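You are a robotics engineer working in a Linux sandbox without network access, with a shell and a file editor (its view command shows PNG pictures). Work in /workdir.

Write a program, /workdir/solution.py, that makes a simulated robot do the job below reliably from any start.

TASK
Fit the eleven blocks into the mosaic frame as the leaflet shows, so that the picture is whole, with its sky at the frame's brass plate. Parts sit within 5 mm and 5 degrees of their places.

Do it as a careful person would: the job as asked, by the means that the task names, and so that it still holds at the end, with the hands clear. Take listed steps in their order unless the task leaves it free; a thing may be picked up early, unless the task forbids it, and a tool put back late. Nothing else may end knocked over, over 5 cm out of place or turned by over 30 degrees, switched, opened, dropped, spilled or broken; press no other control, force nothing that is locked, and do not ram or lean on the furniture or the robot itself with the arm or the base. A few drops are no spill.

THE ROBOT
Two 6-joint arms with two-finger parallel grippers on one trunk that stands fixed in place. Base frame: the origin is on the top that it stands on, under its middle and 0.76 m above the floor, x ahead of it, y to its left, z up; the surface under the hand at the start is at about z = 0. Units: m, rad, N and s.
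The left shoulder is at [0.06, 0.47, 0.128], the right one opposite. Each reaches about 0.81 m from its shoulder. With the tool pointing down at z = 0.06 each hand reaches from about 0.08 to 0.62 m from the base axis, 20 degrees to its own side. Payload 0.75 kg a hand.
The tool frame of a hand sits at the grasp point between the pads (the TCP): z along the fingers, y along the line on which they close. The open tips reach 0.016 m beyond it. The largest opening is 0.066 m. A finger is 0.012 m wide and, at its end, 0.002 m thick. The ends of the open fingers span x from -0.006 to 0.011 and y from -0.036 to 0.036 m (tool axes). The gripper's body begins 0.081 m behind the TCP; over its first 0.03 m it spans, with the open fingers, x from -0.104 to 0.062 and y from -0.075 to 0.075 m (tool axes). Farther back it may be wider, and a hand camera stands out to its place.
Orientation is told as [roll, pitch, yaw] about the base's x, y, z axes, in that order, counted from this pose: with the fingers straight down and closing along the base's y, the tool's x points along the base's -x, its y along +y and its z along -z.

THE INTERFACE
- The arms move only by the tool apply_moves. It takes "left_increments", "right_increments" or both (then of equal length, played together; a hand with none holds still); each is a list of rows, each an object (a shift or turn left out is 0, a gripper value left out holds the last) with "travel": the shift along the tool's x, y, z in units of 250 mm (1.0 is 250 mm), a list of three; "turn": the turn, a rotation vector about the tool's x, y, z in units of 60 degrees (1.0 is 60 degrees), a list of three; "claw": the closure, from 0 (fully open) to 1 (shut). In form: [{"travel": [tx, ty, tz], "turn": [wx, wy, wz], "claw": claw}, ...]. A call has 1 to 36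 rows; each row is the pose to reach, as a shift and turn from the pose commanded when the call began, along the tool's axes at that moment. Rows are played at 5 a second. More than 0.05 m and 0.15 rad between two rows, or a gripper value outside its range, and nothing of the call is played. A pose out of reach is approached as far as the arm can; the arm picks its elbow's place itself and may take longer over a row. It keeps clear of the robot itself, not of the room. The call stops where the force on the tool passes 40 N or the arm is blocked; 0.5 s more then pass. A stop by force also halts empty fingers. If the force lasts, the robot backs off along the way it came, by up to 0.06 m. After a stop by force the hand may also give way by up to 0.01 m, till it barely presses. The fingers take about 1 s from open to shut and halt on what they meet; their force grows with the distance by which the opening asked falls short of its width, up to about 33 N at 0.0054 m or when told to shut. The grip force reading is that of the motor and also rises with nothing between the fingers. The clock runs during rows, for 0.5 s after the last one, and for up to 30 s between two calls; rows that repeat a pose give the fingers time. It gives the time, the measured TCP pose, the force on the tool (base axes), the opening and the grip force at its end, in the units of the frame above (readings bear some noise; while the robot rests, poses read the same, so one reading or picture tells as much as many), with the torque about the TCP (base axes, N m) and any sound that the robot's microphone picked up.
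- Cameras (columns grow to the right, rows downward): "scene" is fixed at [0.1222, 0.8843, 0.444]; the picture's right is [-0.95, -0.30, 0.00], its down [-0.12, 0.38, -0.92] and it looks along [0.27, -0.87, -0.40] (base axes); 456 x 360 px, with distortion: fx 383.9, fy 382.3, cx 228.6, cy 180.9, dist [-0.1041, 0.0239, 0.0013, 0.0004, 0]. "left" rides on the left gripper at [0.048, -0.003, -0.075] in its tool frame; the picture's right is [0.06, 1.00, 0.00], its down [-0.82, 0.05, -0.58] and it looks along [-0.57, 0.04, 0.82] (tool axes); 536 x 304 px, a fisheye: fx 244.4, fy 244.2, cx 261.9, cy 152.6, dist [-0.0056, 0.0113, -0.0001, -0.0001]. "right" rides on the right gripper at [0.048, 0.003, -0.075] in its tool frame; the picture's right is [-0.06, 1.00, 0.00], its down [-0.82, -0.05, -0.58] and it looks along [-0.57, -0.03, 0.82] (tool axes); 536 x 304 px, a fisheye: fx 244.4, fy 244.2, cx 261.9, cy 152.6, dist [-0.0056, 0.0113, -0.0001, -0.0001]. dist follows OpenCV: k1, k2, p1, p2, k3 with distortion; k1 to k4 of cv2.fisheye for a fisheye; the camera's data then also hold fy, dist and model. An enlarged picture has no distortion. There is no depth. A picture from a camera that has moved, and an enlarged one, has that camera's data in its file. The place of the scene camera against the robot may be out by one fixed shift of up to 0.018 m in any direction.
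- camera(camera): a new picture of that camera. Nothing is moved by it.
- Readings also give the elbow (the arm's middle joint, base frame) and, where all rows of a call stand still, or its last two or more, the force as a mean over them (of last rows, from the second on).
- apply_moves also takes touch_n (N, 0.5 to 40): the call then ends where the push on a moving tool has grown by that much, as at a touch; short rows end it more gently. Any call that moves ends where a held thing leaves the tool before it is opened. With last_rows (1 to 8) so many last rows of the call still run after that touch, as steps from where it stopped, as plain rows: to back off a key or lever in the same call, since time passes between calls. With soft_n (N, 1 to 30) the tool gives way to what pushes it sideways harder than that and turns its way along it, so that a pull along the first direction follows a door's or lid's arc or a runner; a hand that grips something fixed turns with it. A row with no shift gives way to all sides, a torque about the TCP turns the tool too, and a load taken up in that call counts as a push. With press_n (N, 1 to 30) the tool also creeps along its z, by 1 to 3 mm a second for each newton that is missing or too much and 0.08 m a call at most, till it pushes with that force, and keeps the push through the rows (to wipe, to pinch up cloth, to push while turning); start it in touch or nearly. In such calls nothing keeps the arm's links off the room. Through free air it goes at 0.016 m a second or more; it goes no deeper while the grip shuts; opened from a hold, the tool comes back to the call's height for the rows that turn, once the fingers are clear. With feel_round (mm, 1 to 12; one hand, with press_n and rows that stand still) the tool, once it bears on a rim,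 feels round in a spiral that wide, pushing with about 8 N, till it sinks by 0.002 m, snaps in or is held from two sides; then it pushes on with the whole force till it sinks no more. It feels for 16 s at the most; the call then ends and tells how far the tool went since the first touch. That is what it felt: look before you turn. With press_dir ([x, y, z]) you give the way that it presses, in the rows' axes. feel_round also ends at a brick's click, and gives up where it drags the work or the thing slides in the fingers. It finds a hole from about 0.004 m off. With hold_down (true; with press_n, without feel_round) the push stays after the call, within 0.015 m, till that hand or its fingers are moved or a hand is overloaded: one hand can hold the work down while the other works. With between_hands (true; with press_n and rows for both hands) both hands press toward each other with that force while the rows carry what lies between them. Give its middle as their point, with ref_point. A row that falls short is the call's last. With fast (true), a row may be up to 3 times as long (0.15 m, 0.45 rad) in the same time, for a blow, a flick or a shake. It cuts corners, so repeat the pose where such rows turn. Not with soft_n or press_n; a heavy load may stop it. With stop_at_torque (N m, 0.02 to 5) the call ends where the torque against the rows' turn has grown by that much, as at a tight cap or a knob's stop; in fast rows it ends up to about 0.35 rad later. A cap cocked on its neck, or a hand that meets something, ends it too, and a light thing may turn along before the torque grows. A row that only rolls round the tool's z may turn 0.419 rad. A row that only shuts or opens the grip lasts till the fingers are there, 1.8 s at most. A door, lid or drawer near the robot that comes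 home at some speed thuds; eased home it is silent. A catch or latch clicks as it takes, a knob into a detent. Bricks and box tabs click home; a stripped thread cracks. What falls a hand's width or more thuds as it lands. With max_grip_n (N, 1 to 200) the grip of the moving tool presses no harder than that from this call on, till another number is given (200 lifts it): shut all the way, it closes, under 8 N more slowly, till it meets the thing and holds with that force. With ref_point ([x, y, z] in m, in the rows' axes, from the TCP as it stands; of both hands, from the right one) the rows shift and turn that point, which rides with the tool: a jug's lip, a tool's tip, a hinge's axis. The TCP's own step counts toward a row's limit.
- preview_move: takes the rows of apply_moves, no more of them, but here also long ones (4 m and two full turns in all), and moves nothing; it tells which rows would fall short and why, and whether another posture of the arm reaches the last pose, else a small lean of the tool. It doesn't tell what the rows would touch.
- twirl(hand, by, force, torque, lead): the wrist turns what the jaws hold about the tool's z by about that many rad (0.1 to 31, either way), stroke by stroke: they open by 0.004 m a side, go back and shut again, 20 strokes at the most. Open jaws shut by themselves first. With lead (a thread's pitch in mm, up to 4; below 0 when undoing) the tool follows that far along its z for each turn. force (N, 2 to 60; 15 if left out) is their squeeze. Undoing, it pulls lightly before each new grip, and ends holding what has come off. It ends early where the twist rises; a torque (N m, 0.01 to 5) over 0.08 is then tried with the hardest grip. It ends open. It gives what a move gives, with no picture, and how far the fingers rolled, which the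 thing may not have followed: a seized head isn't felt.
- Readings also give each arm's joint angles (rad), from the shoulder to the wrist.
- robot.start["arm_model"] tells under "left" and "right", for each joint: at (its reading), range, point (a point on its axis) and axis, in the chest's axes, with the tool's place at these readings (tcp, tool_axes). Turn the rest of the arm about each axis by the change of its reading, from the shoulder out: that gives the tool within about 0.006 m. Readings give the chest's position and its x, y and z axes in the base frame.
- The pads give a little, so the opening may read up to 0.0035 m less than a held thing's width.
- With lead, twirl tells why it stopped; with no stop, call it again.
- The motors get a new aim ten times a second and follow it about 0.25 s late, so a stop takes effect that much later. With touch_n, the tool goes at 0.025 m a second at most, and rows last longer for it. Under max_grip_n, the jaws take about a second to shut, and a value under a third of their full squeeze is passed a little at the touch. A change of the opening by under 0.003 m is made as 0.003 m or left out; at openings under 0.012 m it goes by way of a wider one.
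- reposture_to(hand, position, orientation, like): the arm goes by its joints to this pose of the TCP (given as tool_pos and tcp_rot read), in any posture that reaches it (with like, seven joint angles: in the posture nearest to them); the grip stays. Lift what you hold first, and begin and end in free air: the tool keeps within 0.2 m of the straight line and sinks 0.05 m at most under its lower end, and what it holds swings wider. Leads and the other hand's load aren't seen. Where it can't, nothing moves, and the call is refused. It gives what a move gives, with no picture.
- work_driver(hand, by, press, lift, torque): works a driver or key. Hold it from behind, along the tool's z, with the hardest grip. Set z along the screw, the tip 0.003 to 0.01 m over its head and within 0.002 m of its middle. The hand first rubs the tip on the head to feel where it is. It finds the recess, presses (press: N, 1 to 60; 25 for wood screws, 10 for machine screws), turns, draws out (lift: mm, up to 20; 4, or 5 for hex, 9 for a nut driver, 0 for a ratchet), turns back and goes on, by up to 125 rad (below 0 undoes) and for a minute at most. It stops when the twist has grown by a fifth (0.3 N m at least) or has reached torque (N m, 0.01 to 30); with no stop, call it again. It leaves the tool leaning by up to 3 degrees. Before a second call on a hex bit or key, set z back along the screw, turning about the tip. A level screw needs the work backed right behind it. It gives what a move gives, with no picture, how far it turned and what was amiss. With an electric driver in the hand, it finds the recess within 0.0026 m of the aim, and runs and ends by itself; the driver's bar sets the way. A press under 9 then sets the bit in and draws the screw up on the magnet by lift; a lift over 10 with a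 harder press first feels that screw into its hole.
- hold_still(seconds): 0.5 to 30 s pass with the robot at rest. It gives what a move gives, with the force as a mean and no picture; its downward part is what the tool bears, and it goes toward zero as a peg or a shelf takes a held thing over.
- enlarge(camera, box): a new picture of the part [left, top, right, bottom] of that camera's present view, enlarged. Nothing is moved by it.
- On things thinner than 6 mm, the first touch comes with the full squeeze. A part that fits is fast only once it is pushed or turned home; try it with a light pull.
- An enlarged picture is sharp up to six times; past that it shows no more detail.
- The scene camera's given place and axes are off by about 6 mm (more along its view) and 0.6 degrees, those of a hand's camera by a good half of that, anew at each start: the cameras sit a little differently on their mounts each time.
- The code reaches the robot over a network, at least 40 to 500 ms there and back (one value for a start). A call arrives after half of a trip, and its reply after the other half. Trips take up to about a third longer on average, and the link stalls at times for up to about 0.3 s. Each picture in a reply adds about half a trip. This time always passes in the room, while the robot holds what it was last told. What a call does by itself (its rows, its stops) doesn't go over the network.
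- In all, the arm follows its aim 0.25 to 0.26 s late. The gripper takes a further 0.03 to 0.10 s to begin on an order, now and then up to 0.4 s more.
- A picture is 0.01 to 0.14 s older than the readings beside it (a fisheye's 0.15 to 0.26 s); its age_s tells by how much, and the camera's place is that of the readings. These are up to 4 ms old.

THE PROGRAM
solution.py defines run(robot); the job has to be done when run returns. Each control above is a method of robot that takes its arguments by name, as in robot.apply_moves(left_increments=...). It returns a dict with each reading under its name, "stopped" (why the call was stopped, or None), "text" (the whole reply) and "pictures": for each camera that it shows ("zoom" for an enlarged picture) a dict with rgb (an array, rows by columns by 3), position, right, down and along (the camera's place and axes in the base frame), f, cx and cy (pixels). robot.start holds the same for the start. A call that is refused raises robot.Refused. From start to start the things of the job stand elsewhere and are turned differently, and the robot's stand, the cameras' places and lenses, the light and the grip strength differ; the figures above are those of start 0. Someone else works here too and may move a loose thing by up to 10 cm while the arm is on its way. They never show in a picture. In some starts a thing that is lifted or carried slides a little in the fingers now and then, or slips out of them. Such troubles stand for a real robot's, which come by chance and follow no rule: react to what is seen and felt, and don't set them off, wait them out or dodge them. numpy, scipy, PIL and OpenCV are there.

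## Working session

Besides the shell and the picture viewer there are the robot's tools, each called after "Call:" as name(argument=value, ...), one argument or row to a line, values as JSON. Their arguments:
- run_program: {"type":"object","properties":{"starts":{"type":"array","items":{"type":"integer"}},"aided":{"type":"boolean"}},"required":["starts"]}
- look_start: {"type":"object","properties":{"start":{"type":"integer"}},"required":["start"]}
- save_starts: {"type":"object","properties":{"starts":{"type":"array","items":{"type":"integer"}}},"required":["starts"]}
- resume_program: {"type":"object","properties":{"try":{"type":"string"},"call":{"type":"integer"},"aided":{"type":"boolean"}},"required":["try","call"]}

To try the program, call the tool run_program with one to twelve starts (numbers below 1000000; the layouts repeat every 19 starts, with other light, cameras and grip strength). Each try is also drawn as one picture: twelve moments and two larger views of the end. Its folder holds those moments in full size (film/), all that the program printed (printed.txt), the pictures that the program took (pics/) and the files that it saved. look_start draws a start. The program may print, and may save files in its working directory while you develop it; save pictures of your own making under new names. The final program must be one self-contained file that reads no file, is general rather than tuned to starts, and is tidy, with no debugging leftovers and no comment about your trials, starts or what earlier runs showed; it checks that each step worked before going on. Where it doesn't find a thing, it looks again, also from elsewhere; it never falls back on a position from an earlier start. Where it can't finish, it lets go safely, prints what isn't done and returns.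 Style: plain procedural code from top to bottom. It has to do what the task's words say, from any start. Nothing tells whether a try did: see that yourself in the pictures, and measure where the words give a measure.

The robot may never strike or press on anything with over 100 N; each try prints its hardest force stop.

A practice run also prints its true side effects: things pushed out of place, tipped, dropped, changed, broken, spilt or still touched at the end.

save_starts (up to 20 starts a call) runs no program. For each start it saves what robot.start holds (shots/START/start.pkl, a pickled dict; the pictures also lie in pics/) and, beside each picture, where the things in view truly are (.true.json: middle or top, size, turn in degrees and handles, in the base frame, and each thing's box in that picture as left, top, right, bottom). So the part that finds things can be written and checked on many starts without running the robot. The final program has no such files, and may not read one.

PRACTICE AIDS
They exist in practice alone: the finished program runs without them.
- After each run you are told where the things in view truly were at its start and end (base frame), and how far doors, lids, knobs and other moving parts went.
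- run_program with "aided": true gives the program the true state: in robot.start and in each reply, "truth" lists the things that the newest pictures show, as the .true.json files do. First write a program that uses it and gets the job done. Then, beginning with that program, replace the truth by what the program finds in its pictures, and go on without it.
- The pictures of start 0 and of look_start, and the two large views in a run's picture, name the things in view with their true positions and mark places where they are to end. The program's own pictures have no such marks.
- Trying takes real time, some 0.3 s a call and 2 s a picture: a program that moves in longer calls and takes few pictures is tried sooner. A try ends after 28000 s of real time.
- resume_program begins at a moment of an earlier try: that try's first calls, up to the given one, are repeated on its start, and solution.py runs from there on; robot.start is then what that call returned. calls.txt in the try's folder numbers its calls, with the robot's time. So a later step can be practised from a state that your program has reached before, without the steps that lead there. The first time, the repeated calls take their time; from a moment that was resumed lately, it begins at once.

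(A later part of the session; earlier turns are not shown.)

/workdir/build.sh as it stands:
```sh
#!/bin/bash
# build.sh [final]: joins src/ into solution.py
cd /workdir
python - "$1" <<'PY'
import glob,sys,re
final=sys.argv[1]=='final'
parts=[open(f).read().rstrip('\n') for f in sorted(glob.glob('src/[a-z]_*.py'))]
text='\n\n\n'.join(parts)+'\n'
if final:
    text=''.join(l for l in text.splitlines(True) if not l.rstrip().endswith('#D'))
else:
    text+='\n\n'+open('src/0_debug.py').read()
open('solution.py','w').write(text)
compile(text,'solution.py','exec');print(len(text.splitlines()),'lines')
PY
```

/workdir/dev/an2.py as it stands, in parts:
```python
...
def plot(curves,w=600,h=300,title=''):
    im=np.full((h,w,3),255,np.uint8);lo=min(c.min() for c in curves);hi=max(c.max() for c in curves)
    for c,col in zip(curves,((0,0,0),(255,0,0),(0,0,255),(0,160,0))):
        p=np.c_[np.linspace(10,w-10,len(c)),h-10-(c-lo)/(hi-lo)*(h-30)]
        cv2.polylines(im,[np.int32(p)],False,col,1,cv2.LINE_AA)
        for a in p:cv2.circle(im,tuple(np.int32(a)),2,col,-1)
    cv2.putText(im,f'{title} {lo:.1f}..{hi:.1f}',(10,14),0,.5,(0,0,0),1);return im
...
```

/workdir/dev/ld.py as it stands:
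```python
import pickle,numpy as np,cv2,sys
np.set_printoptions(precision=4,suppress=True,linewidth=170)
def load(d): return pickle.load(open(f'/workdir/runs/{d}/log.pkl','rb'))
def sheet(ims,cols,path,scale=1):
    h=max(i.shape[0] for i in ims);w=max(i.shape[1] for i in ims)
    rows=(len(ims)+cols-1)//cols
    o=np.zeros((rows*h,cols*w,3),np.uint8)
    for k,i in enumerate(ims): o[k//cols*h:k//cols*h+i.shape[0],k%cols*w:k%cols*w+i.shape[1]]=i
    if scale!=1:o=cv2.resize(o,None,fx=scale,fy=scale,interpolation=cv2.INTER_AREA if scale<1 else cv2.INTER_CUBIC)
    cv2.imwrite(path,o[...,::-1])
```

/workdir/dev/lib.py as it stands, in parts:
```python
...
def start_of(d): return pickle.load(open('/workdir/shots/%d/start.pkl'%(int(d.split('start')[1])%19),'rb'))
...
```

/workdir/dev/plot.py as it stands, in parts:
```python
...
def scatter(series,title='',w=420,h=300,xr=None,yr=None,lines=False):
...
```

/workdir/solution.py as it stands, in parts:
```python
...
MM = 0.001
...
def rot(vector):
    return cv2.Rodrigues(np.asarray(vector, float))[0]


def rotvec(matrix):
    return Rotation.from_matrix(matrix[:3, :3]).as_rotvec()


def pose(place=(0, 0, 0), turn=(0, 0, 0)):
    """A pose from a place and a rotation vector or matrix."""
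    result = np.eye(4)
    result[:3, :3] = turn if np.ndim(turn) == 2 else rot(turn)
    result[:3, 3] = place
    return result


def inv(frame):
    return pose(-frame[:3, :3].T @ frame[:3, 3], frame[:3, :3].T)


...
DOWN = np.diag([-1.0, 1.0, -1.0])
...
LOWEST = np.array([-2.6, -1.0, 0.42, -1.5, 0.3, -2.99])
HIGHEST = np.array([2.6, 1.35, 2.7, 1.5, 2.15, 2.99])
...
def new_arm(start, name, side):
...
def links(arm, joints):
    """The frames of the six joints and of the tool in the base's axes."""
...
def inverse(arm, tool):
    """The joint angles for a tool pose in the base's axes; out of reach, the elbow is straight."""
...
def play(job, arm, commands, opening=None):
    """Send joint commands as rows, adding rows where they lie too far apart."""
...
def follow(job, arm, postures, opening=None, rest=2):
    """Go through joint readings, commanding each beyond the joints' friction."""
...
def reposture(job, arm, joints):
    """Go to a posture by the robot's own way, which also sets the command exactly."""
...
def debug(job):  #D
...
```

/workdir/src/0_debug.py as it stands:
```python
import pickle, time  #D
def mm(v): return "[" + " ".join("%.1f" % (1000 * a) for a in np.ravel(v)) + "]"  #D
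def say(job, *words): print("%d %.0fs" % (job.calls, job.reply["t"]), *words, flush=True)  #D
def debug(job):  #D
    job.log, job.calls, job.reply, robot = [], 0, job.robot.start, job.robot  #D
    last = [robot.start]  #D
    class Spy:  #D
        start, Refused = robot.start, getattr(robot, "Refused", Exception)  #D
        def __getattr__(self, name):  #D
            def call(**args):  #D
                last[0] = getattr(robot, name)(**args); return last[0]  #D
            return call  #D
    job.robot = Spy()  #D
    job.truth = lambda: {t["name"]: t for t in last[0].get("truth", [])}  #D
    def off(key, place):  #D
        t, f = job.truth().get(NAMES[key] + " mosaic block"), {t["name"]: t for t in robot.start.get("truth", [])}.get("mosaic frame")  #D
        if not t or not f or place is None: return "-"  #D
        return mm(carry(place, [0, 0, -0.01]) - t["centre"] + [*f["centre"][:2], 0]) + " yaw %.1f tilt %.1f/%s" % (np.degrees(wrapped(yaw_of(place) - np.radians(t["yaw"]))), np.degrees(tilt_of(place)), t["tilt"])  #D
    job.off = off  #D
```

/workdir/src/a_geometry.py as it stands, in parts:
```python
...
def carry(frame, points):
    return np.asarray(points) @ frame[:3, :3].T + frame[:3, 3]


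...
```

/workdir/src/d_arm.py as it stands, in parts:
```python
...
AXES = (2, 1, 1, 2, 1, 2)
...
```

View /workdir/v/a.png

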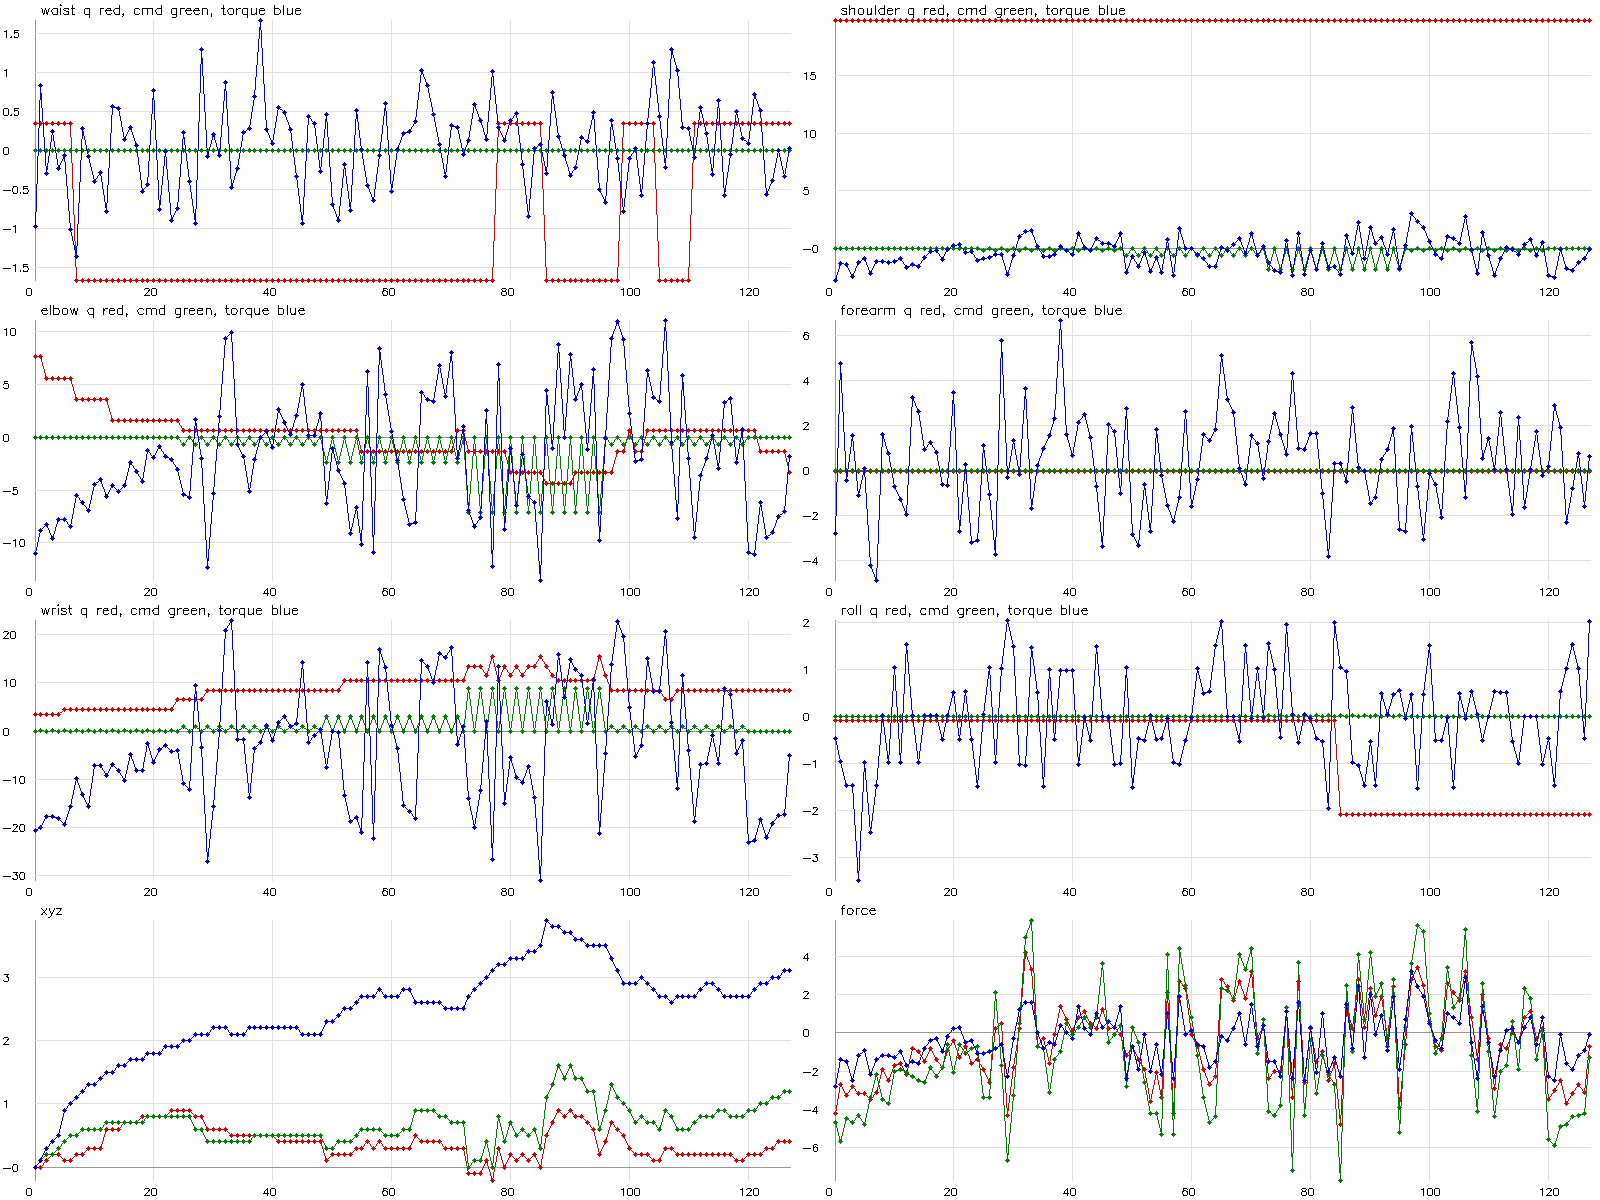

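```bash
cd /workdir
cat > dev/x2.py <<'E'
def run(robot):
    job = SimpleNamespace(robot=robot, arms=[new_arm(robot.start, "left", 1), new_arm(robot.start, "right", -1)],
                          room=pose([0.30, -0.05, 0]), mosaic=pose(turn=[0,0,-np.pi/2]), blocks={}, seated=[], lost={}, shun={})
    debug(job)
    rng=np.random.default_rng(int(robot.start["left_tool_pos"][0]*1e4))
    for arm in job.arms:
        reposture(job, arm, inverse(arm, pose([0.29, 0.39 * arm.side, 0.22], DOWN)))
    out=[]
    def rec(tag,way):out.append(dict(tag=tag,hand=arm.name,way=way,c=arm.command,e=arm.joints,f=job.reply[arm.name+"_wrist_force"],m=job.reply[arm.name+"_torque"],t=job.reply["t"],short="out of reach" in job.reply["text"]))
    def preview(T):
        row=inv(links(arm,arm.command)[-1])@T
        return robot.preview_move(**{arm.name+"_increments":[dict(travel=(row[:3,3]/.25).tolist(),turn=(rotvec(row)*3/np.pi).tolist())]})
    for arm in job.arms:
        home0=arm.joints
        if arm.side>0 and robot.start["left_tool_pos"][0]==0.3675:
          for y in (0.25,0.2,0.15,0.1,0.05,0,-0.05,-0.1):
            follow(job,arm,np.linspace(arm.joints,inverse(arm,pose([0.25,y,0.12],rot([0,0,-.8])@DOWN)),8)[1:])
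            lo,hi=-0.05,0.25
            for k in range(6):
                x=(lo+hi)/2;r=preview(pose([x,y,0.12],rot([0,0,-.8])@DOWN))
                if "every row is in reach" in r["text"]:hi=x
                else:lo=x;last=r["text"][:110]
            print(y,round(hi,3),last)
        n=0
        while n<22:
            T=pose([rng.uniform(.22,.36),arm.side*rng.uniform(-.05,.36),0.13],Rotation.from_euler("xyz",[*rng.uniform(-.6,.6,2)*(n%4>0),rng.uniform(-2.5,2.5)]).as_matrix()@DOWN)
            q=inverse(arm,T);w=links(arm,q)[5][:3,3]
            if not((q>LOWEST+.1).all() and (q<HIGHEST-.1).all()) or np.hypot(*w[:2])<.21 or w[0]>.36 or w[0]<.19:continue
            n+=1
            play(job,arm,np.linspace(arm.command,q,4)[1:])
            for k in range(2):
                way=rng.choice([-1,1],6) if k==0 else -way
                D=way*np.array([15,45,35,20,25,15])*MM
                play(job,arm,[q-D,q-D,q-D/3]);play(job,arm,[q,q]);rec("lag",way)
        follow(job,arm,np.linspace(arm.joints,home0,8)[1:])
    pickle.dump(out,open("log.pkl","wb"))
E
./build.sh; cat dev/x2.py >> solution.py
```

```text
1361 lines
```

Call:
run_program(
  starts=[0,2],
  aided=true,
)

```text
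start 0: the program ran to its end; ended at 384 s after 285 calls; force stops 0; side effects: none; picture: runs/015_start0/film.png
truly, at the start (base frame, m): square mosaic block middle [0.257, -0.454, 0.01], turned -144.0 degrees; short mosaic block middle [0.407, -0.367, 0.019], turned -175.0 degrees; middling mosaic block middle [0.408, -0.27, 0.019], turned 92.0 degrees; corner mosaic block middle [0.209, -0.289, 0.015], turned -18.0 degrees; hook mosaic block middle [0.311, -0.197, 0.019], turned -89.0 degrees; tee mosaic block middle [0.408, 0.185, 0.019], turned 89.0 degrees; notched mosaic block middle [0.292, 0.273, 0.019], turned -88.0 degrees; thick mosaic block middle [0.408, -0.185, 0.019], turned 91.0 degrees; long mosaic block middle [0.303, 0.411, 0.018], turned 78.0 degrees; zigzag mosaic block middle [0.292, 0.185, 0.019], turned -92.0 degrees; boot mosaic block middle [0.408, 0.273, 0.019], turned 90.0 degrees; drying box door middle [0.501, -0.226, 0.127], turned to 0.0 degrees (shut 0.0, open 110.0); mosaic leaflet middle [0.555, 0.18, 0.143], turned -90.0 degrees; mosaic frame middle [0.35, 0.0, 0.021], turned -90.0 degrees; mosaic work board middle [0.35, 0.0, 0.008], turned -90.0 degrees; paint cup middle [0.42, 0.45, 0.03], turned -90.0 degrees
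truly, at the end (base frame, m): square mosaic block middle [0.257, -0.454, 0.01], turned -144.0 degrees; short mosaic block middle [0.407, -0.367, 0.019], turned -175.0 degrees; middling mosaic block middle [0.408, -0.27, 0.019], turned 92.0 degrees; corner mosaic block middle [0.209, -0.289, 0.015], turned -18.0 degrees; hook mosaic block middle [0.311, -0.197, 0.019], turned -89.0 degrees; tee mosaic block middle [0.408, 0.185, 0.019], turned 89.0 degrees; notched mosaic block middle [0.292, 0.273, 0.019], turned -88.0 degrees; thick mosaic block middle [0.408, -0.185, 0.019], turned 91.0 degrees; long mosaic block middle [0.303, 0.411, 0.018], turned 78.0 degrees; zigzag mosaic block middle [0.292, 0.185, 0.019], turned -92.0 degrees; boot mosaic block middle [0.408, 0.273, 0.019], turned 90.0 degrees; drying box plug middle [0.42, -0.598, 0.16], turned 180.0 degrees; paint cup middle [0.42, 0.45, 0.03], turned -90.0 degrees; drying box knob middle [0.494, -0.404, 0.08], turned to -35.0 degrees (shut -35.0, open 35.0); drying box door middle [0.501, -0.226, 0.127], turned to 0.0 degrees (shut 0.0, open 110.0); drying box cord middle [0.471, -0.54, 0.031]
truly, parts that move: drying box door turns from 0 (shut) to 110 (open) degrees: 0 at the start, 0 to 0 on the way, 0 at the end; drying box knob turns from -35 (shut) to 35 (open) degrees: -35 at the start, -35 to -35 on the way, -35 at the end
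0.25 0.109 left hand would fall short: row 1 (row 1: the arm would meet the robot's body; short by 0.007 m and 0.0 rad; n
0.2 0.123 left hand would fall short: row 1 (row 1: the arm would meet the robot's body; short by 0.004 m and 0.0 rad; n
0.15 0.133 left hand would fall short: row 1 (row 1: the arm would meet the robot's body; short by 0.007 m and 0.0 rad; n
0.1 0.147 left hand would fall short: row 1 (row 1: the arm would meet the robot's body; short by 0.006 m and 0.0 rad; n
0.05 0.161 left hand would fall short: row 1 (row 1: the arm would meet the robot's body; short by 0.003 m and 0.0 rad; n
0 0.17 left hand would fall short: row 1 (row 1: the arm would meet the robot's body; short by 0.007 m and 0.0 rad; n
-0.05 0.184 left hand would fall short: row 1 (row 1: the arm would meet the robot's body; short by 0.004 m and 0.0 rad; n
-0.1 0.25 left hand would fall short: row 1 (row 1: the arm is stretched; short by 0.021 m and 0.017 rad; no clear postu

start 2: the program ran to its end; ended at 344 s after 229 calls; force stops 0; side effects: none; picture: runs/015_start2/film.png
truly, at the start (base frame, m): square mosaic block middle [0.289, -0.426, 0.019], turned -66.0 degrees; short mosaic block middle [0.409, -0.42, 0.019], turned 73.0 degrees; middling mosaic block middle [0.398, -0.349, 0.019], turned 65.0 degrees; corner mosaic block middle [0.21, -0.325, 0.016], turned -163.0 degrees; hook mosaic block middle [0.295, -0.208, 0.019], turned 93.0 degrees; tee mosaic block middle [0.408, 0.135, 0.019], turned 89.0 degrees; notched mosaic block middle [0.292, 0.223, 0.019], turned -88.0 degrees; thick mosaic block middle [0.408, -0.235, 0.019], turned 91.0 degrees; long mosaic block middle [0.315, 0.3, 0.019], turned 1.0 degrees; zigzag mosaic block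 middle [0.292, 0.135, 0.019], turned -92.0 degrees; boot mosaic block middle [0.408, 0.223, 0.019], turned 90.0 degrees; drying box door middle [0.501, -0.276, 0.127], turned to 0.0 degrees (shut 0.0, open 110.0); mosaic leaflet middle [0.555, 0.13, 0.143], turned -90.0 degrees; mosaic frame middle [0.35, -0.05, 0.021], turned -90.0 degrees; mosaic work board middle [0.35, -0.05, 0.008], turned -90.0 degrees; drying box knob middle [0.494, -0.454, 0.08], turned to -35.0 degrees (shut -35.0, open 35.0)
truly, at the end (base frame, m): square mosaic block middle [0.289, -0.426, 0.019], turned -66.0 degrees; short mosaic block middle [0.409, -0.42, 0.019], turned 73.0 degrees; middling mosaic block middle [0.398, -0.349, 0.019], turned 65.0 degrees; corner mosaic block middle [0.21, -0.325, 0.016], turned -163.0 degrees; hook mosaic block middle [0.295, -0.208, 0.019], turned 93.0 degrees; tee mosaic block middle [0.408, 0.135, 0.019], turned 89.0 degrees; notched mosaic block middle [0.292, 0.223, 0.019], turned -88.0 degrees; thick mosaic block middle [0.408, -0.235, 0.019], turned 91.0 degrees; long mosaic block middle [0.315, 0.3, 0.019], turned 1.0 degrees; zigzag mosaic block middle [0.292, 0.135, 0.019], turned -92.0 degrees; boot mosaic block middle [0.408, 0.223, 0.019], turned 90.0 degrees; paint cup middle [0.42, 0.4, 0.03], turned -90.0 degrees; drying box knob middle [0.494, -0.454, 0.08], turned to -35.0 degrees (shut -35.0, open 35.0); drying box door middle [0.501, -0.276, 0.127], turned to 0.0 degrees (shut 0.0, open 110.0); glue bowl middle [0.42, 0.515, 0.021], turned -90.0 degrees; drying box plug middle [0.42, -0.648, 0.16], turned 180.0 degrees
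truly, parts that move: drying box door turns from 0 (shut) to 110 (open) degrees: 0 at the start, 0 to 0 on the way, 0 at the end; drying box knob turns from -35 (shut) to 35 (open) degrees: -35 at the start, -35 to -35 on the way, -35 at the end
```

```bash
cd /workdir/dev; cat > f6.py <<'E'
from lib import *
from plot import *
N='waist shoulder elbow forearm wrist roll'.split()
D={}
for r in ('015_start0','015_start2'):
    for hand,side in (('left',1),('right',-1)):
        arm=new_arm(start_of(r),hand,side);L=[e for e in load(r) if e['hand']==hand]
        print(r,hand,sum(e['short'] for e in L),len(L))
        X=[]
        for e in L:
            F=links(arm,e['e']);ax=np.array([f[:3,a] for f,a in zip(F,AXES)])
            def tq(p,upto):return np.array([np.cross(ax[j],p-F[j][:3,3])[2]*(j<=upto) for j in range(6)])
            X.append([-tq(F[2][:3,3],1),-tq(F[4][:3,3],2),-tq(F[6][:3,3],5),-tq(carry(F[6],[-.1,0,0]),5)+tq(F[6][:3,3],5)])
        D[r,hand]=np.array(X),np.array([e['way'] for e in L]),np.array([e['e']-e['c'] for e in L])*1e3
for j in range(6):
    print(N[j])
    for k in list(D)+['all']:
        X,W,Y=[np.concatenate(a) for a in zip(*D.values())] if k=='all' else D[k]
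        A=np.c_[np.ones(len(X)),X[:,:,j],-W[:,j]];A=A[:,np.abs(A).max(0)>1e-9]
        if j==2:A=A[:,[1,2,3,4]]
        if j==1:A=A[:,1:]
        c=np.linalg.lstsq(A,Y[:,j],rcond=None)[0];g=A[:,:-1]@c[:-1]
        A2=np.c_[A,-W[:,j]*np.abs(g)];c2=np.linalg.lstsq(A2,Y[:,j],rcond=None)[0]
        print('  ',k,c.round(1),'rms %.1f'%(Y[:,j]-A@c).std(),c2[-2:].round(2),'rms %.1f'%(Y[:,j]-A2@c2).std())
E
python f6.py
```

```text
015_start0 left 0 44
015_start0 right 0 44
015_start2 left 0 44
015_start2 right 0 44
waist
   ('015_start0', 'left') [0.3 2.9] rms 2.3 [2.66 0.77] rms 2.3
   ('015_start0', 'right') [0.3 3.3] rms 3.0 [3.08 0.81] rms 3.0
   ('015_start2', 'left') [-0.   2.1] rms 3.2 [2.07 0.02] rms 3.2
   ('015_start2', 'right') [0.3 2.4] rms 1.7 [2.19 0.66] rms 1.7
   all [0.2 2.7] rms 2.7 [2.55 0.54] rms 2.7
shoulder
   ('015_start0', 'left') [-17.1  48.9  -7.1   8.6  10.9] rms 3.4 [-0.04  0.76] rms 2.6
   ('015_start0', 'right') [  7.3  51.6 -11.  -12.6  11. ] rms 3.9 [3.08 0.56] rms 3.1
   ('015_start2', 'left') [ 6.1 26.2 11.4  0.1 10.7] rms 4.2 [-0.05  0.78] rms 3.4
   ('015_start2', 'right') [ -4.5  58.6 -23.4   9.2  13.1] rms 4.8 [-2.95  1.1 ] rms 3.9
   all [-7.6 41.1 -0.8 -1.7 11.5] rms 4.4 [-1.33  0.9 ] rms 3.5
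elbow
   ('015_start0', 'left') [ 23.5   8.2 -14.1   6. ] rms 5.1 [14.76 -1.05] rms 5.0
   ('015_start0', 'right') [-6.8 32.1 20.1  7.4] rms 4.7 [1.03 0.81] rms 4.5
   ('015_start2', 'left') [ 7.7 24.   1.3  6.8] rms 4.2 [ 9.9  -0.34] rms 4.1
   ('015_start2', 'right') [-20.7  64.1 -22.8   7.6] rms 6.6 [ 9.79 -0.2 ] rms 6.5
   all [10.  21.8  0.5  6.9] rms 5.5 [ 7.14 -0.02] rms 5.5
forearm
   ('015_start0', 'left') [ 0.1 31.8  6.6  3.1] rms 3.3 [ 3.63 -0.53] rms 3.3
   ('015_start0', 'right') [-0.5 33.9 -2.2  2.4] rms 2.6 [2.29 0.08] rms 2.6
   ('015_start2', 'left') [-0.  22.9  4.6  2.6] rms 3.2 [2.6 0. ] rms 3.2
   ('015_start2', 'right') [ 0.2 35.5 10.7  2.6] rms 2.0 [ 2.58 -0.02] rms 2.0
   all [-0.2 34.4  4.3  2.7] rms 2.9 [ 2.81 -0.13] rms 2.9
wrist
   ('015_start0', 'left') [-1.3  3.8 11.8  2.2] rms 3.7 [ 3.07 -1.07] rms 3.6
   ('015_start0', 'right') [-0.1  5.9 -5.8  3.2] rms 3.0 [2.98 0.48] rms 3.0
   ('015_start2', 'left') [ -1.7 -14.1   7.3   4.7] rms 3.6 [3.31 0.93] rms 3.5
   ('015_start2', 'right') [ -2.6 -21.   22.    2.9] rms 4.2 [ 3.26 -0.24] rms 4.2
   all [-1.2 -3.1  5.6  3.2] rms 3.9 [ 3.85 -0.6 ] rms 3.9
roll
   ('015_start0', 'left') [-0.1 36.3  1.5] rms 4.7 [ 3.74 -3.43] rms 4.2
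   ('015_start0', 'right') [0.6 6.9 1.8] rms 4.2 [-1.36  4.32] rms 4.2
   ('015_start2', 'left') [ 0.3 11.1  0.6] rms 4.7 [-0.91  4.97] rms 4.6
   ('015_start2', 'right') [  0.6 -17.    1.8] rms 2.4 [1.35 0.6 ] rms 2.4
   all [ 0.3 11.1  1.4] rms 4.2 [0.75 1.75] rms 4.2
```

```bash
cd /workdir/dev; grep -n "frame\|now\|SEAT\|SETBACK\|plan" ../runs/010_start0/printed.txt | cut -c1-170 | head -70
```

```text
2:6 12s    frame 0.97 0.61 [0.8 0.6 0.6 2.5 3.6 1.8] moved [5.1 -0.5 0.2 -7.2 -13.5 -1.8]
3:9 19s    frame 0.95 0.72 [0.2 0.8 0.3 2.6 1.5 1.5] moved [-2.3 1.8 -2.2 5.5 13.5 -0.5]
6:22 44s    frame 0.73 0.64 [1.2 0.9 0.9 3.7 5.4 1.6] moved [-2.2 4.4 11.1 3.6 -5.6 -9.2]
7:25 50s    frame 0.98 0.67 [0.3 0.9 0.4 2.8 1.9 2.0] moved [-2.4 -5.9 9.2 -0.9 -7.4 -9.6]
20:37 97s SEAT S [525.5 -143.3 -22.6 22.6 12.8 -939.0]
21:37 97s plan S right cost 1.64 at [0.0 -0.0 -8.5] width 0.055 yaw 180 pitch 0 stage [-180.0 -60.0 20.0 -0.0 -0.0 -2618.0]
28:52 122s SEAT S [128.6 -224.3 -22.5 4.6 1.5 -1046.0]
29:52 122s plan S left cost 0.21 at [0.0 0.0 -8.5] width 0.055 yaw 0 pitch 0 stage None
35:64 144s    frame 0.79 0.46 [0.8 0.5 1.5 5.8 2.8 2.5] moved [1.7 2.8 0.6 -3.7 -9.4 1.1]
36:frame not seen
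37:64 144s    now [-2.8 -3.0 34.6 -8.4 2.4 3.5] off [-2.0 -1.3 -1.4] yaw 0.2 tilt 0.5/0
40:66 146s    frame 0.78 0.46 [0.6 0.3 1.1 4.6 2.8 2.0] moved [2.3 2.2 -0.4 -9.1 -9.5 -1.1]
41:frame not seen
42:66 146s    now [-1.2 -0.8 23.3 -5.4 0.5 1.0] off [-2.8 -1.8 -1.7] yaw 0.1 tilt 0.3/0
45:68 148s    frame 0.68 0.37 [0.6 0.4 1.1 5.3 4.2 2.2] moved [2.5 1.8 0.3 -0.3 -3.1 1.8]
46:frame not seen
47:68 148s    now [0.2 -0.2 15.0 -4.8 3.3 2.2] off [-2.2 -1.2 -1.0] yaw 0.1 tilt 0.3/0
51:71 151s    frame 0.68 0.28 [1.5 0.5 0.9 6.0 13.2 2.8] moved [2.5 2.3 0.2 -2.1 -3.8 1.1]
52:frame not seen
53:71 151s    now [1.9 -3.4 0.4 -14.9 15.1 -0.3] off [-2.2 -1.1 -1.6] yaw -0.0 tilt 1.2/1
55:76 157s    frame 0.83 0.58 [0.7 0.6 1.3 5.4 2.4 1.9] moved [0.7 1.9 2.1 6.2 -11.3 4.5]
57:76 157s SEAT S [1.8 -2.1 -0.8 3.0 -9.8 -14.4]
58:76 157s SEAT h [397.4 7.4 -12.3 57.7 29.5 -1488.8]
59:76 157s plan h right cost 0.87 at [7.0 0.0 -7.5] width 0.055 yaw 0 pitch 15 stage None
65:90 188s    frame 0.77 0.31 [0.6 0.5 0.3 2.5 3.5 1.6] moved [-1.8 2.1 3.2 0.9 3.9 11.2]
66:90 188s    now [2.8 8.6 35.0 -17.3 -44.7 12.5] off [-0.2 -0.3 -1.0] yaw -0.3 tilt 2.7/1
69:92 191s    frame 0.68 0.26 [0.6 0.5 0.3 2.7 4.6 1.6] moved [0.5 0.3 -0.2 -1.0 3.5 -0.2]
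70:92 191s    now [6.3 11.6 20.9 -8.1 -13.2 -2.2] off [-0.3 -0.1 -1.1] yaw -0.1 tilt 0.9/1
77:98 197s    frame 0.78 0.26 [0.6 0.5 0.2 2.6 4.3 1.5] moved [-0.3 -0.3 0.4 0.5 -4.3 -0.5]
78:98 197s    now [3.5 0.9 15.6 -25.4 -21.6 -1.1] off [-0.8 -0.3 -1.4] yaw -0.1 tilt 1.9/1
82:101 200s    frame 0.86 0.18 [0.9 0.4 0.2 3.1 8.4 1.7] moved [-0.7 0.6 -0.4 -0.4 -4.0 1.1]
83:frame not seen
84:101 200s    now [4.8 -0.3 1.1 -36.2 -48.9 -5.3] off [-0.9 -0.3 -0.9] yaw -0.3 tilt 3.5/1
86:106 205s    frame 0.85 0.39 [0.5 0.6 0.3 2.9 3.1 1.5] moved [-0.6 -0.9 -0.1 1.0 0.2 -0.9]
88:106 205s SEAT h [-1.5 0.8 -0.5 -49.1 9.1 -2.8]
89:106 205s SEAT m [272.1 23.0 -11.4 7.2 24.3 -3108.1]
90:106 205s plan m right cost 2.26 at [-0.0 -0.0 -7.5] width 0.027 yaw 90 pitch 15 stage [0.0 -300.0 29.0 0.0 0.0 2618.0]
97:125 246s SEAT m [302.4 -28.4 -13.5 -12.8 2.1 -2077.6]
98:125 246s plan m right cost 1.04 at [-0.0 -21.0 -7.5] width 0.027 yaw -90 pitch 15 stage None
104:137 269s    frame 0.95 0.17 [0.4 0.6 0.2 2.7 2.0 1.4] moved [1.2 1.6 -0.4 -3.3 -1.0 -10.4]
105:137 269s    now [1.8 10.5 33.6 -11.0 -4.4 -15.3] off [-0.4 -0.8 -1.4] yaw 0.1 tilt 0.7/1
108:139 271s    frame 0.89 0.07 [0.5 0.8 0.2 4.6 3.9 2.4] moved [0.0 0.0 -0.1 0.5 1.4 -0.1]
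109:139 271s    now [4.1 10.9 20.8 -8.7 0.8 -4.9] off [0.0 -0.1 -2.2] yaw -0.3 tilt 0.5/1
116:145 277s    frame 0.0 0.02 [1.6 1.6 0.5 9.5 6.4 12.2] moved [-1.1 0.6 -0.2 4.9 -5.2 -5.1]
117:frame not seen
118:145 277s    now [2.4 0.1 13.4 -11.3 -17.4 -1.5] off [-0.8 -0.2 -1.6] yaw -0.1 tilt 1.2/2
122:148 280s    frame 0.0 0.0 [1.9 1.7 0.5 10.6 11.9 17.0] moved [-0.0 0.5 -1.0 -4.1 -5.9 -1.5]
123:frame not seen
124:148 280s    now [0.7 -1.2 3.7 -13.3 -32.4 0.6] off [-0.0 -0.4 -1.3] yaw 0.0 tilt 2.0/3
126:153 286s    frame 0.83 0.31 [0.9 0.8 0.2 3.8 4.0 3.4] moved [-4.4 -0.9 -0.7 -0.8 7.6 -1.9]
128:153 286s SEAT m [-6.0 0.8 -1.5 -20.7 -9.0 -10.6]
129:153 286s plan m left cost 0.73 at [-0.0 -28.0 -7.5] width 0.027 yaw -90 pitch 15 stage None
130:158 303s    frame 0.58 0.23 [1.5 1.7 0.3 7.3 6.7 5.3] moved [-3.2 -2.2 -0.1 -3.6 6.0 -9.1]
132:160 305s    frame 0.96 0.12 [1.2 1.7 0.6 7.0 5.8 7.3] moved [-3.5 -0.5 -1.1 -2.1 9.7 -10.8]
137:166 311s    frame 0.63 0.19 [1.4 1.2 0.3 5.9 6.0 4.4] moved [-2.9 -0.9 0.5 -4.2 2.7 -9.1]
138:frame not seen
139:166 311s    now [-2.7 -1.7 34.6 -0.2 18.0 -0.1] off [-1.7 0.5 -1.4] yaw -0.0 tilt 1.0/2
142:168 313s    frame 0.79 0.13 [1.4 1.2 0.5 6.2 6.4 5.2] moved [-2.9 -0.7 0.7 0.4 1.5 -11.9]
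143:frame not seen
144:168 313s    now [-2.4 -0.5 23.5 -1.9 -0.4 2.8] off [-1.4 0.4 -1.5] yaw 0.2 tilt 0.1/2
148:171 316s    frame 0.88 0.1 [1.3 1.2 0.5 6.1 6.0 5.6] moved [-3.5 0.1 0.8 -1.8 -2.0 -10.6]
149:frame not seen
150:171 316s    now [-2.2 -0.9 16.9 1.4 2.3 1.7] off [-0.9 0.2 -2.1] yaw 0.1 tilt 0.2/2
154:174 319s    frame 0.89 0.05 [2.1 1.7 0.9 14.9 9.3 15.9] moved [-2.6 -4.1 -0.7 -7.3 15.2 -4.7]
155:frame not seen
156:174 319s    now [0.0 -2.5 -0.0 -5.7 15.8 -6.3] off [-1.4 -0.2 -2.0] yaw -0.4 tilt 1.0/2
158:179 325s    frame 0.68 0.31 [1.3 1.0 0.4 4.6 5.7 3.5] moved [-3.3 -1.5 0.7 -2.8 -0.2 -9.6]
160:179 325s SEAT m [-1.3 0.7 -0.8 -27.7 -7.9 1.5]
161:179 325s SEAT c [246.7 -195.3 -17.5 1.9 -222.8 1234.9]
162:179 325s plan c right cost 0.45 at [14.0 -14.0 -8.5] width 0.027 yaw 0 pitch 0 stage None
```

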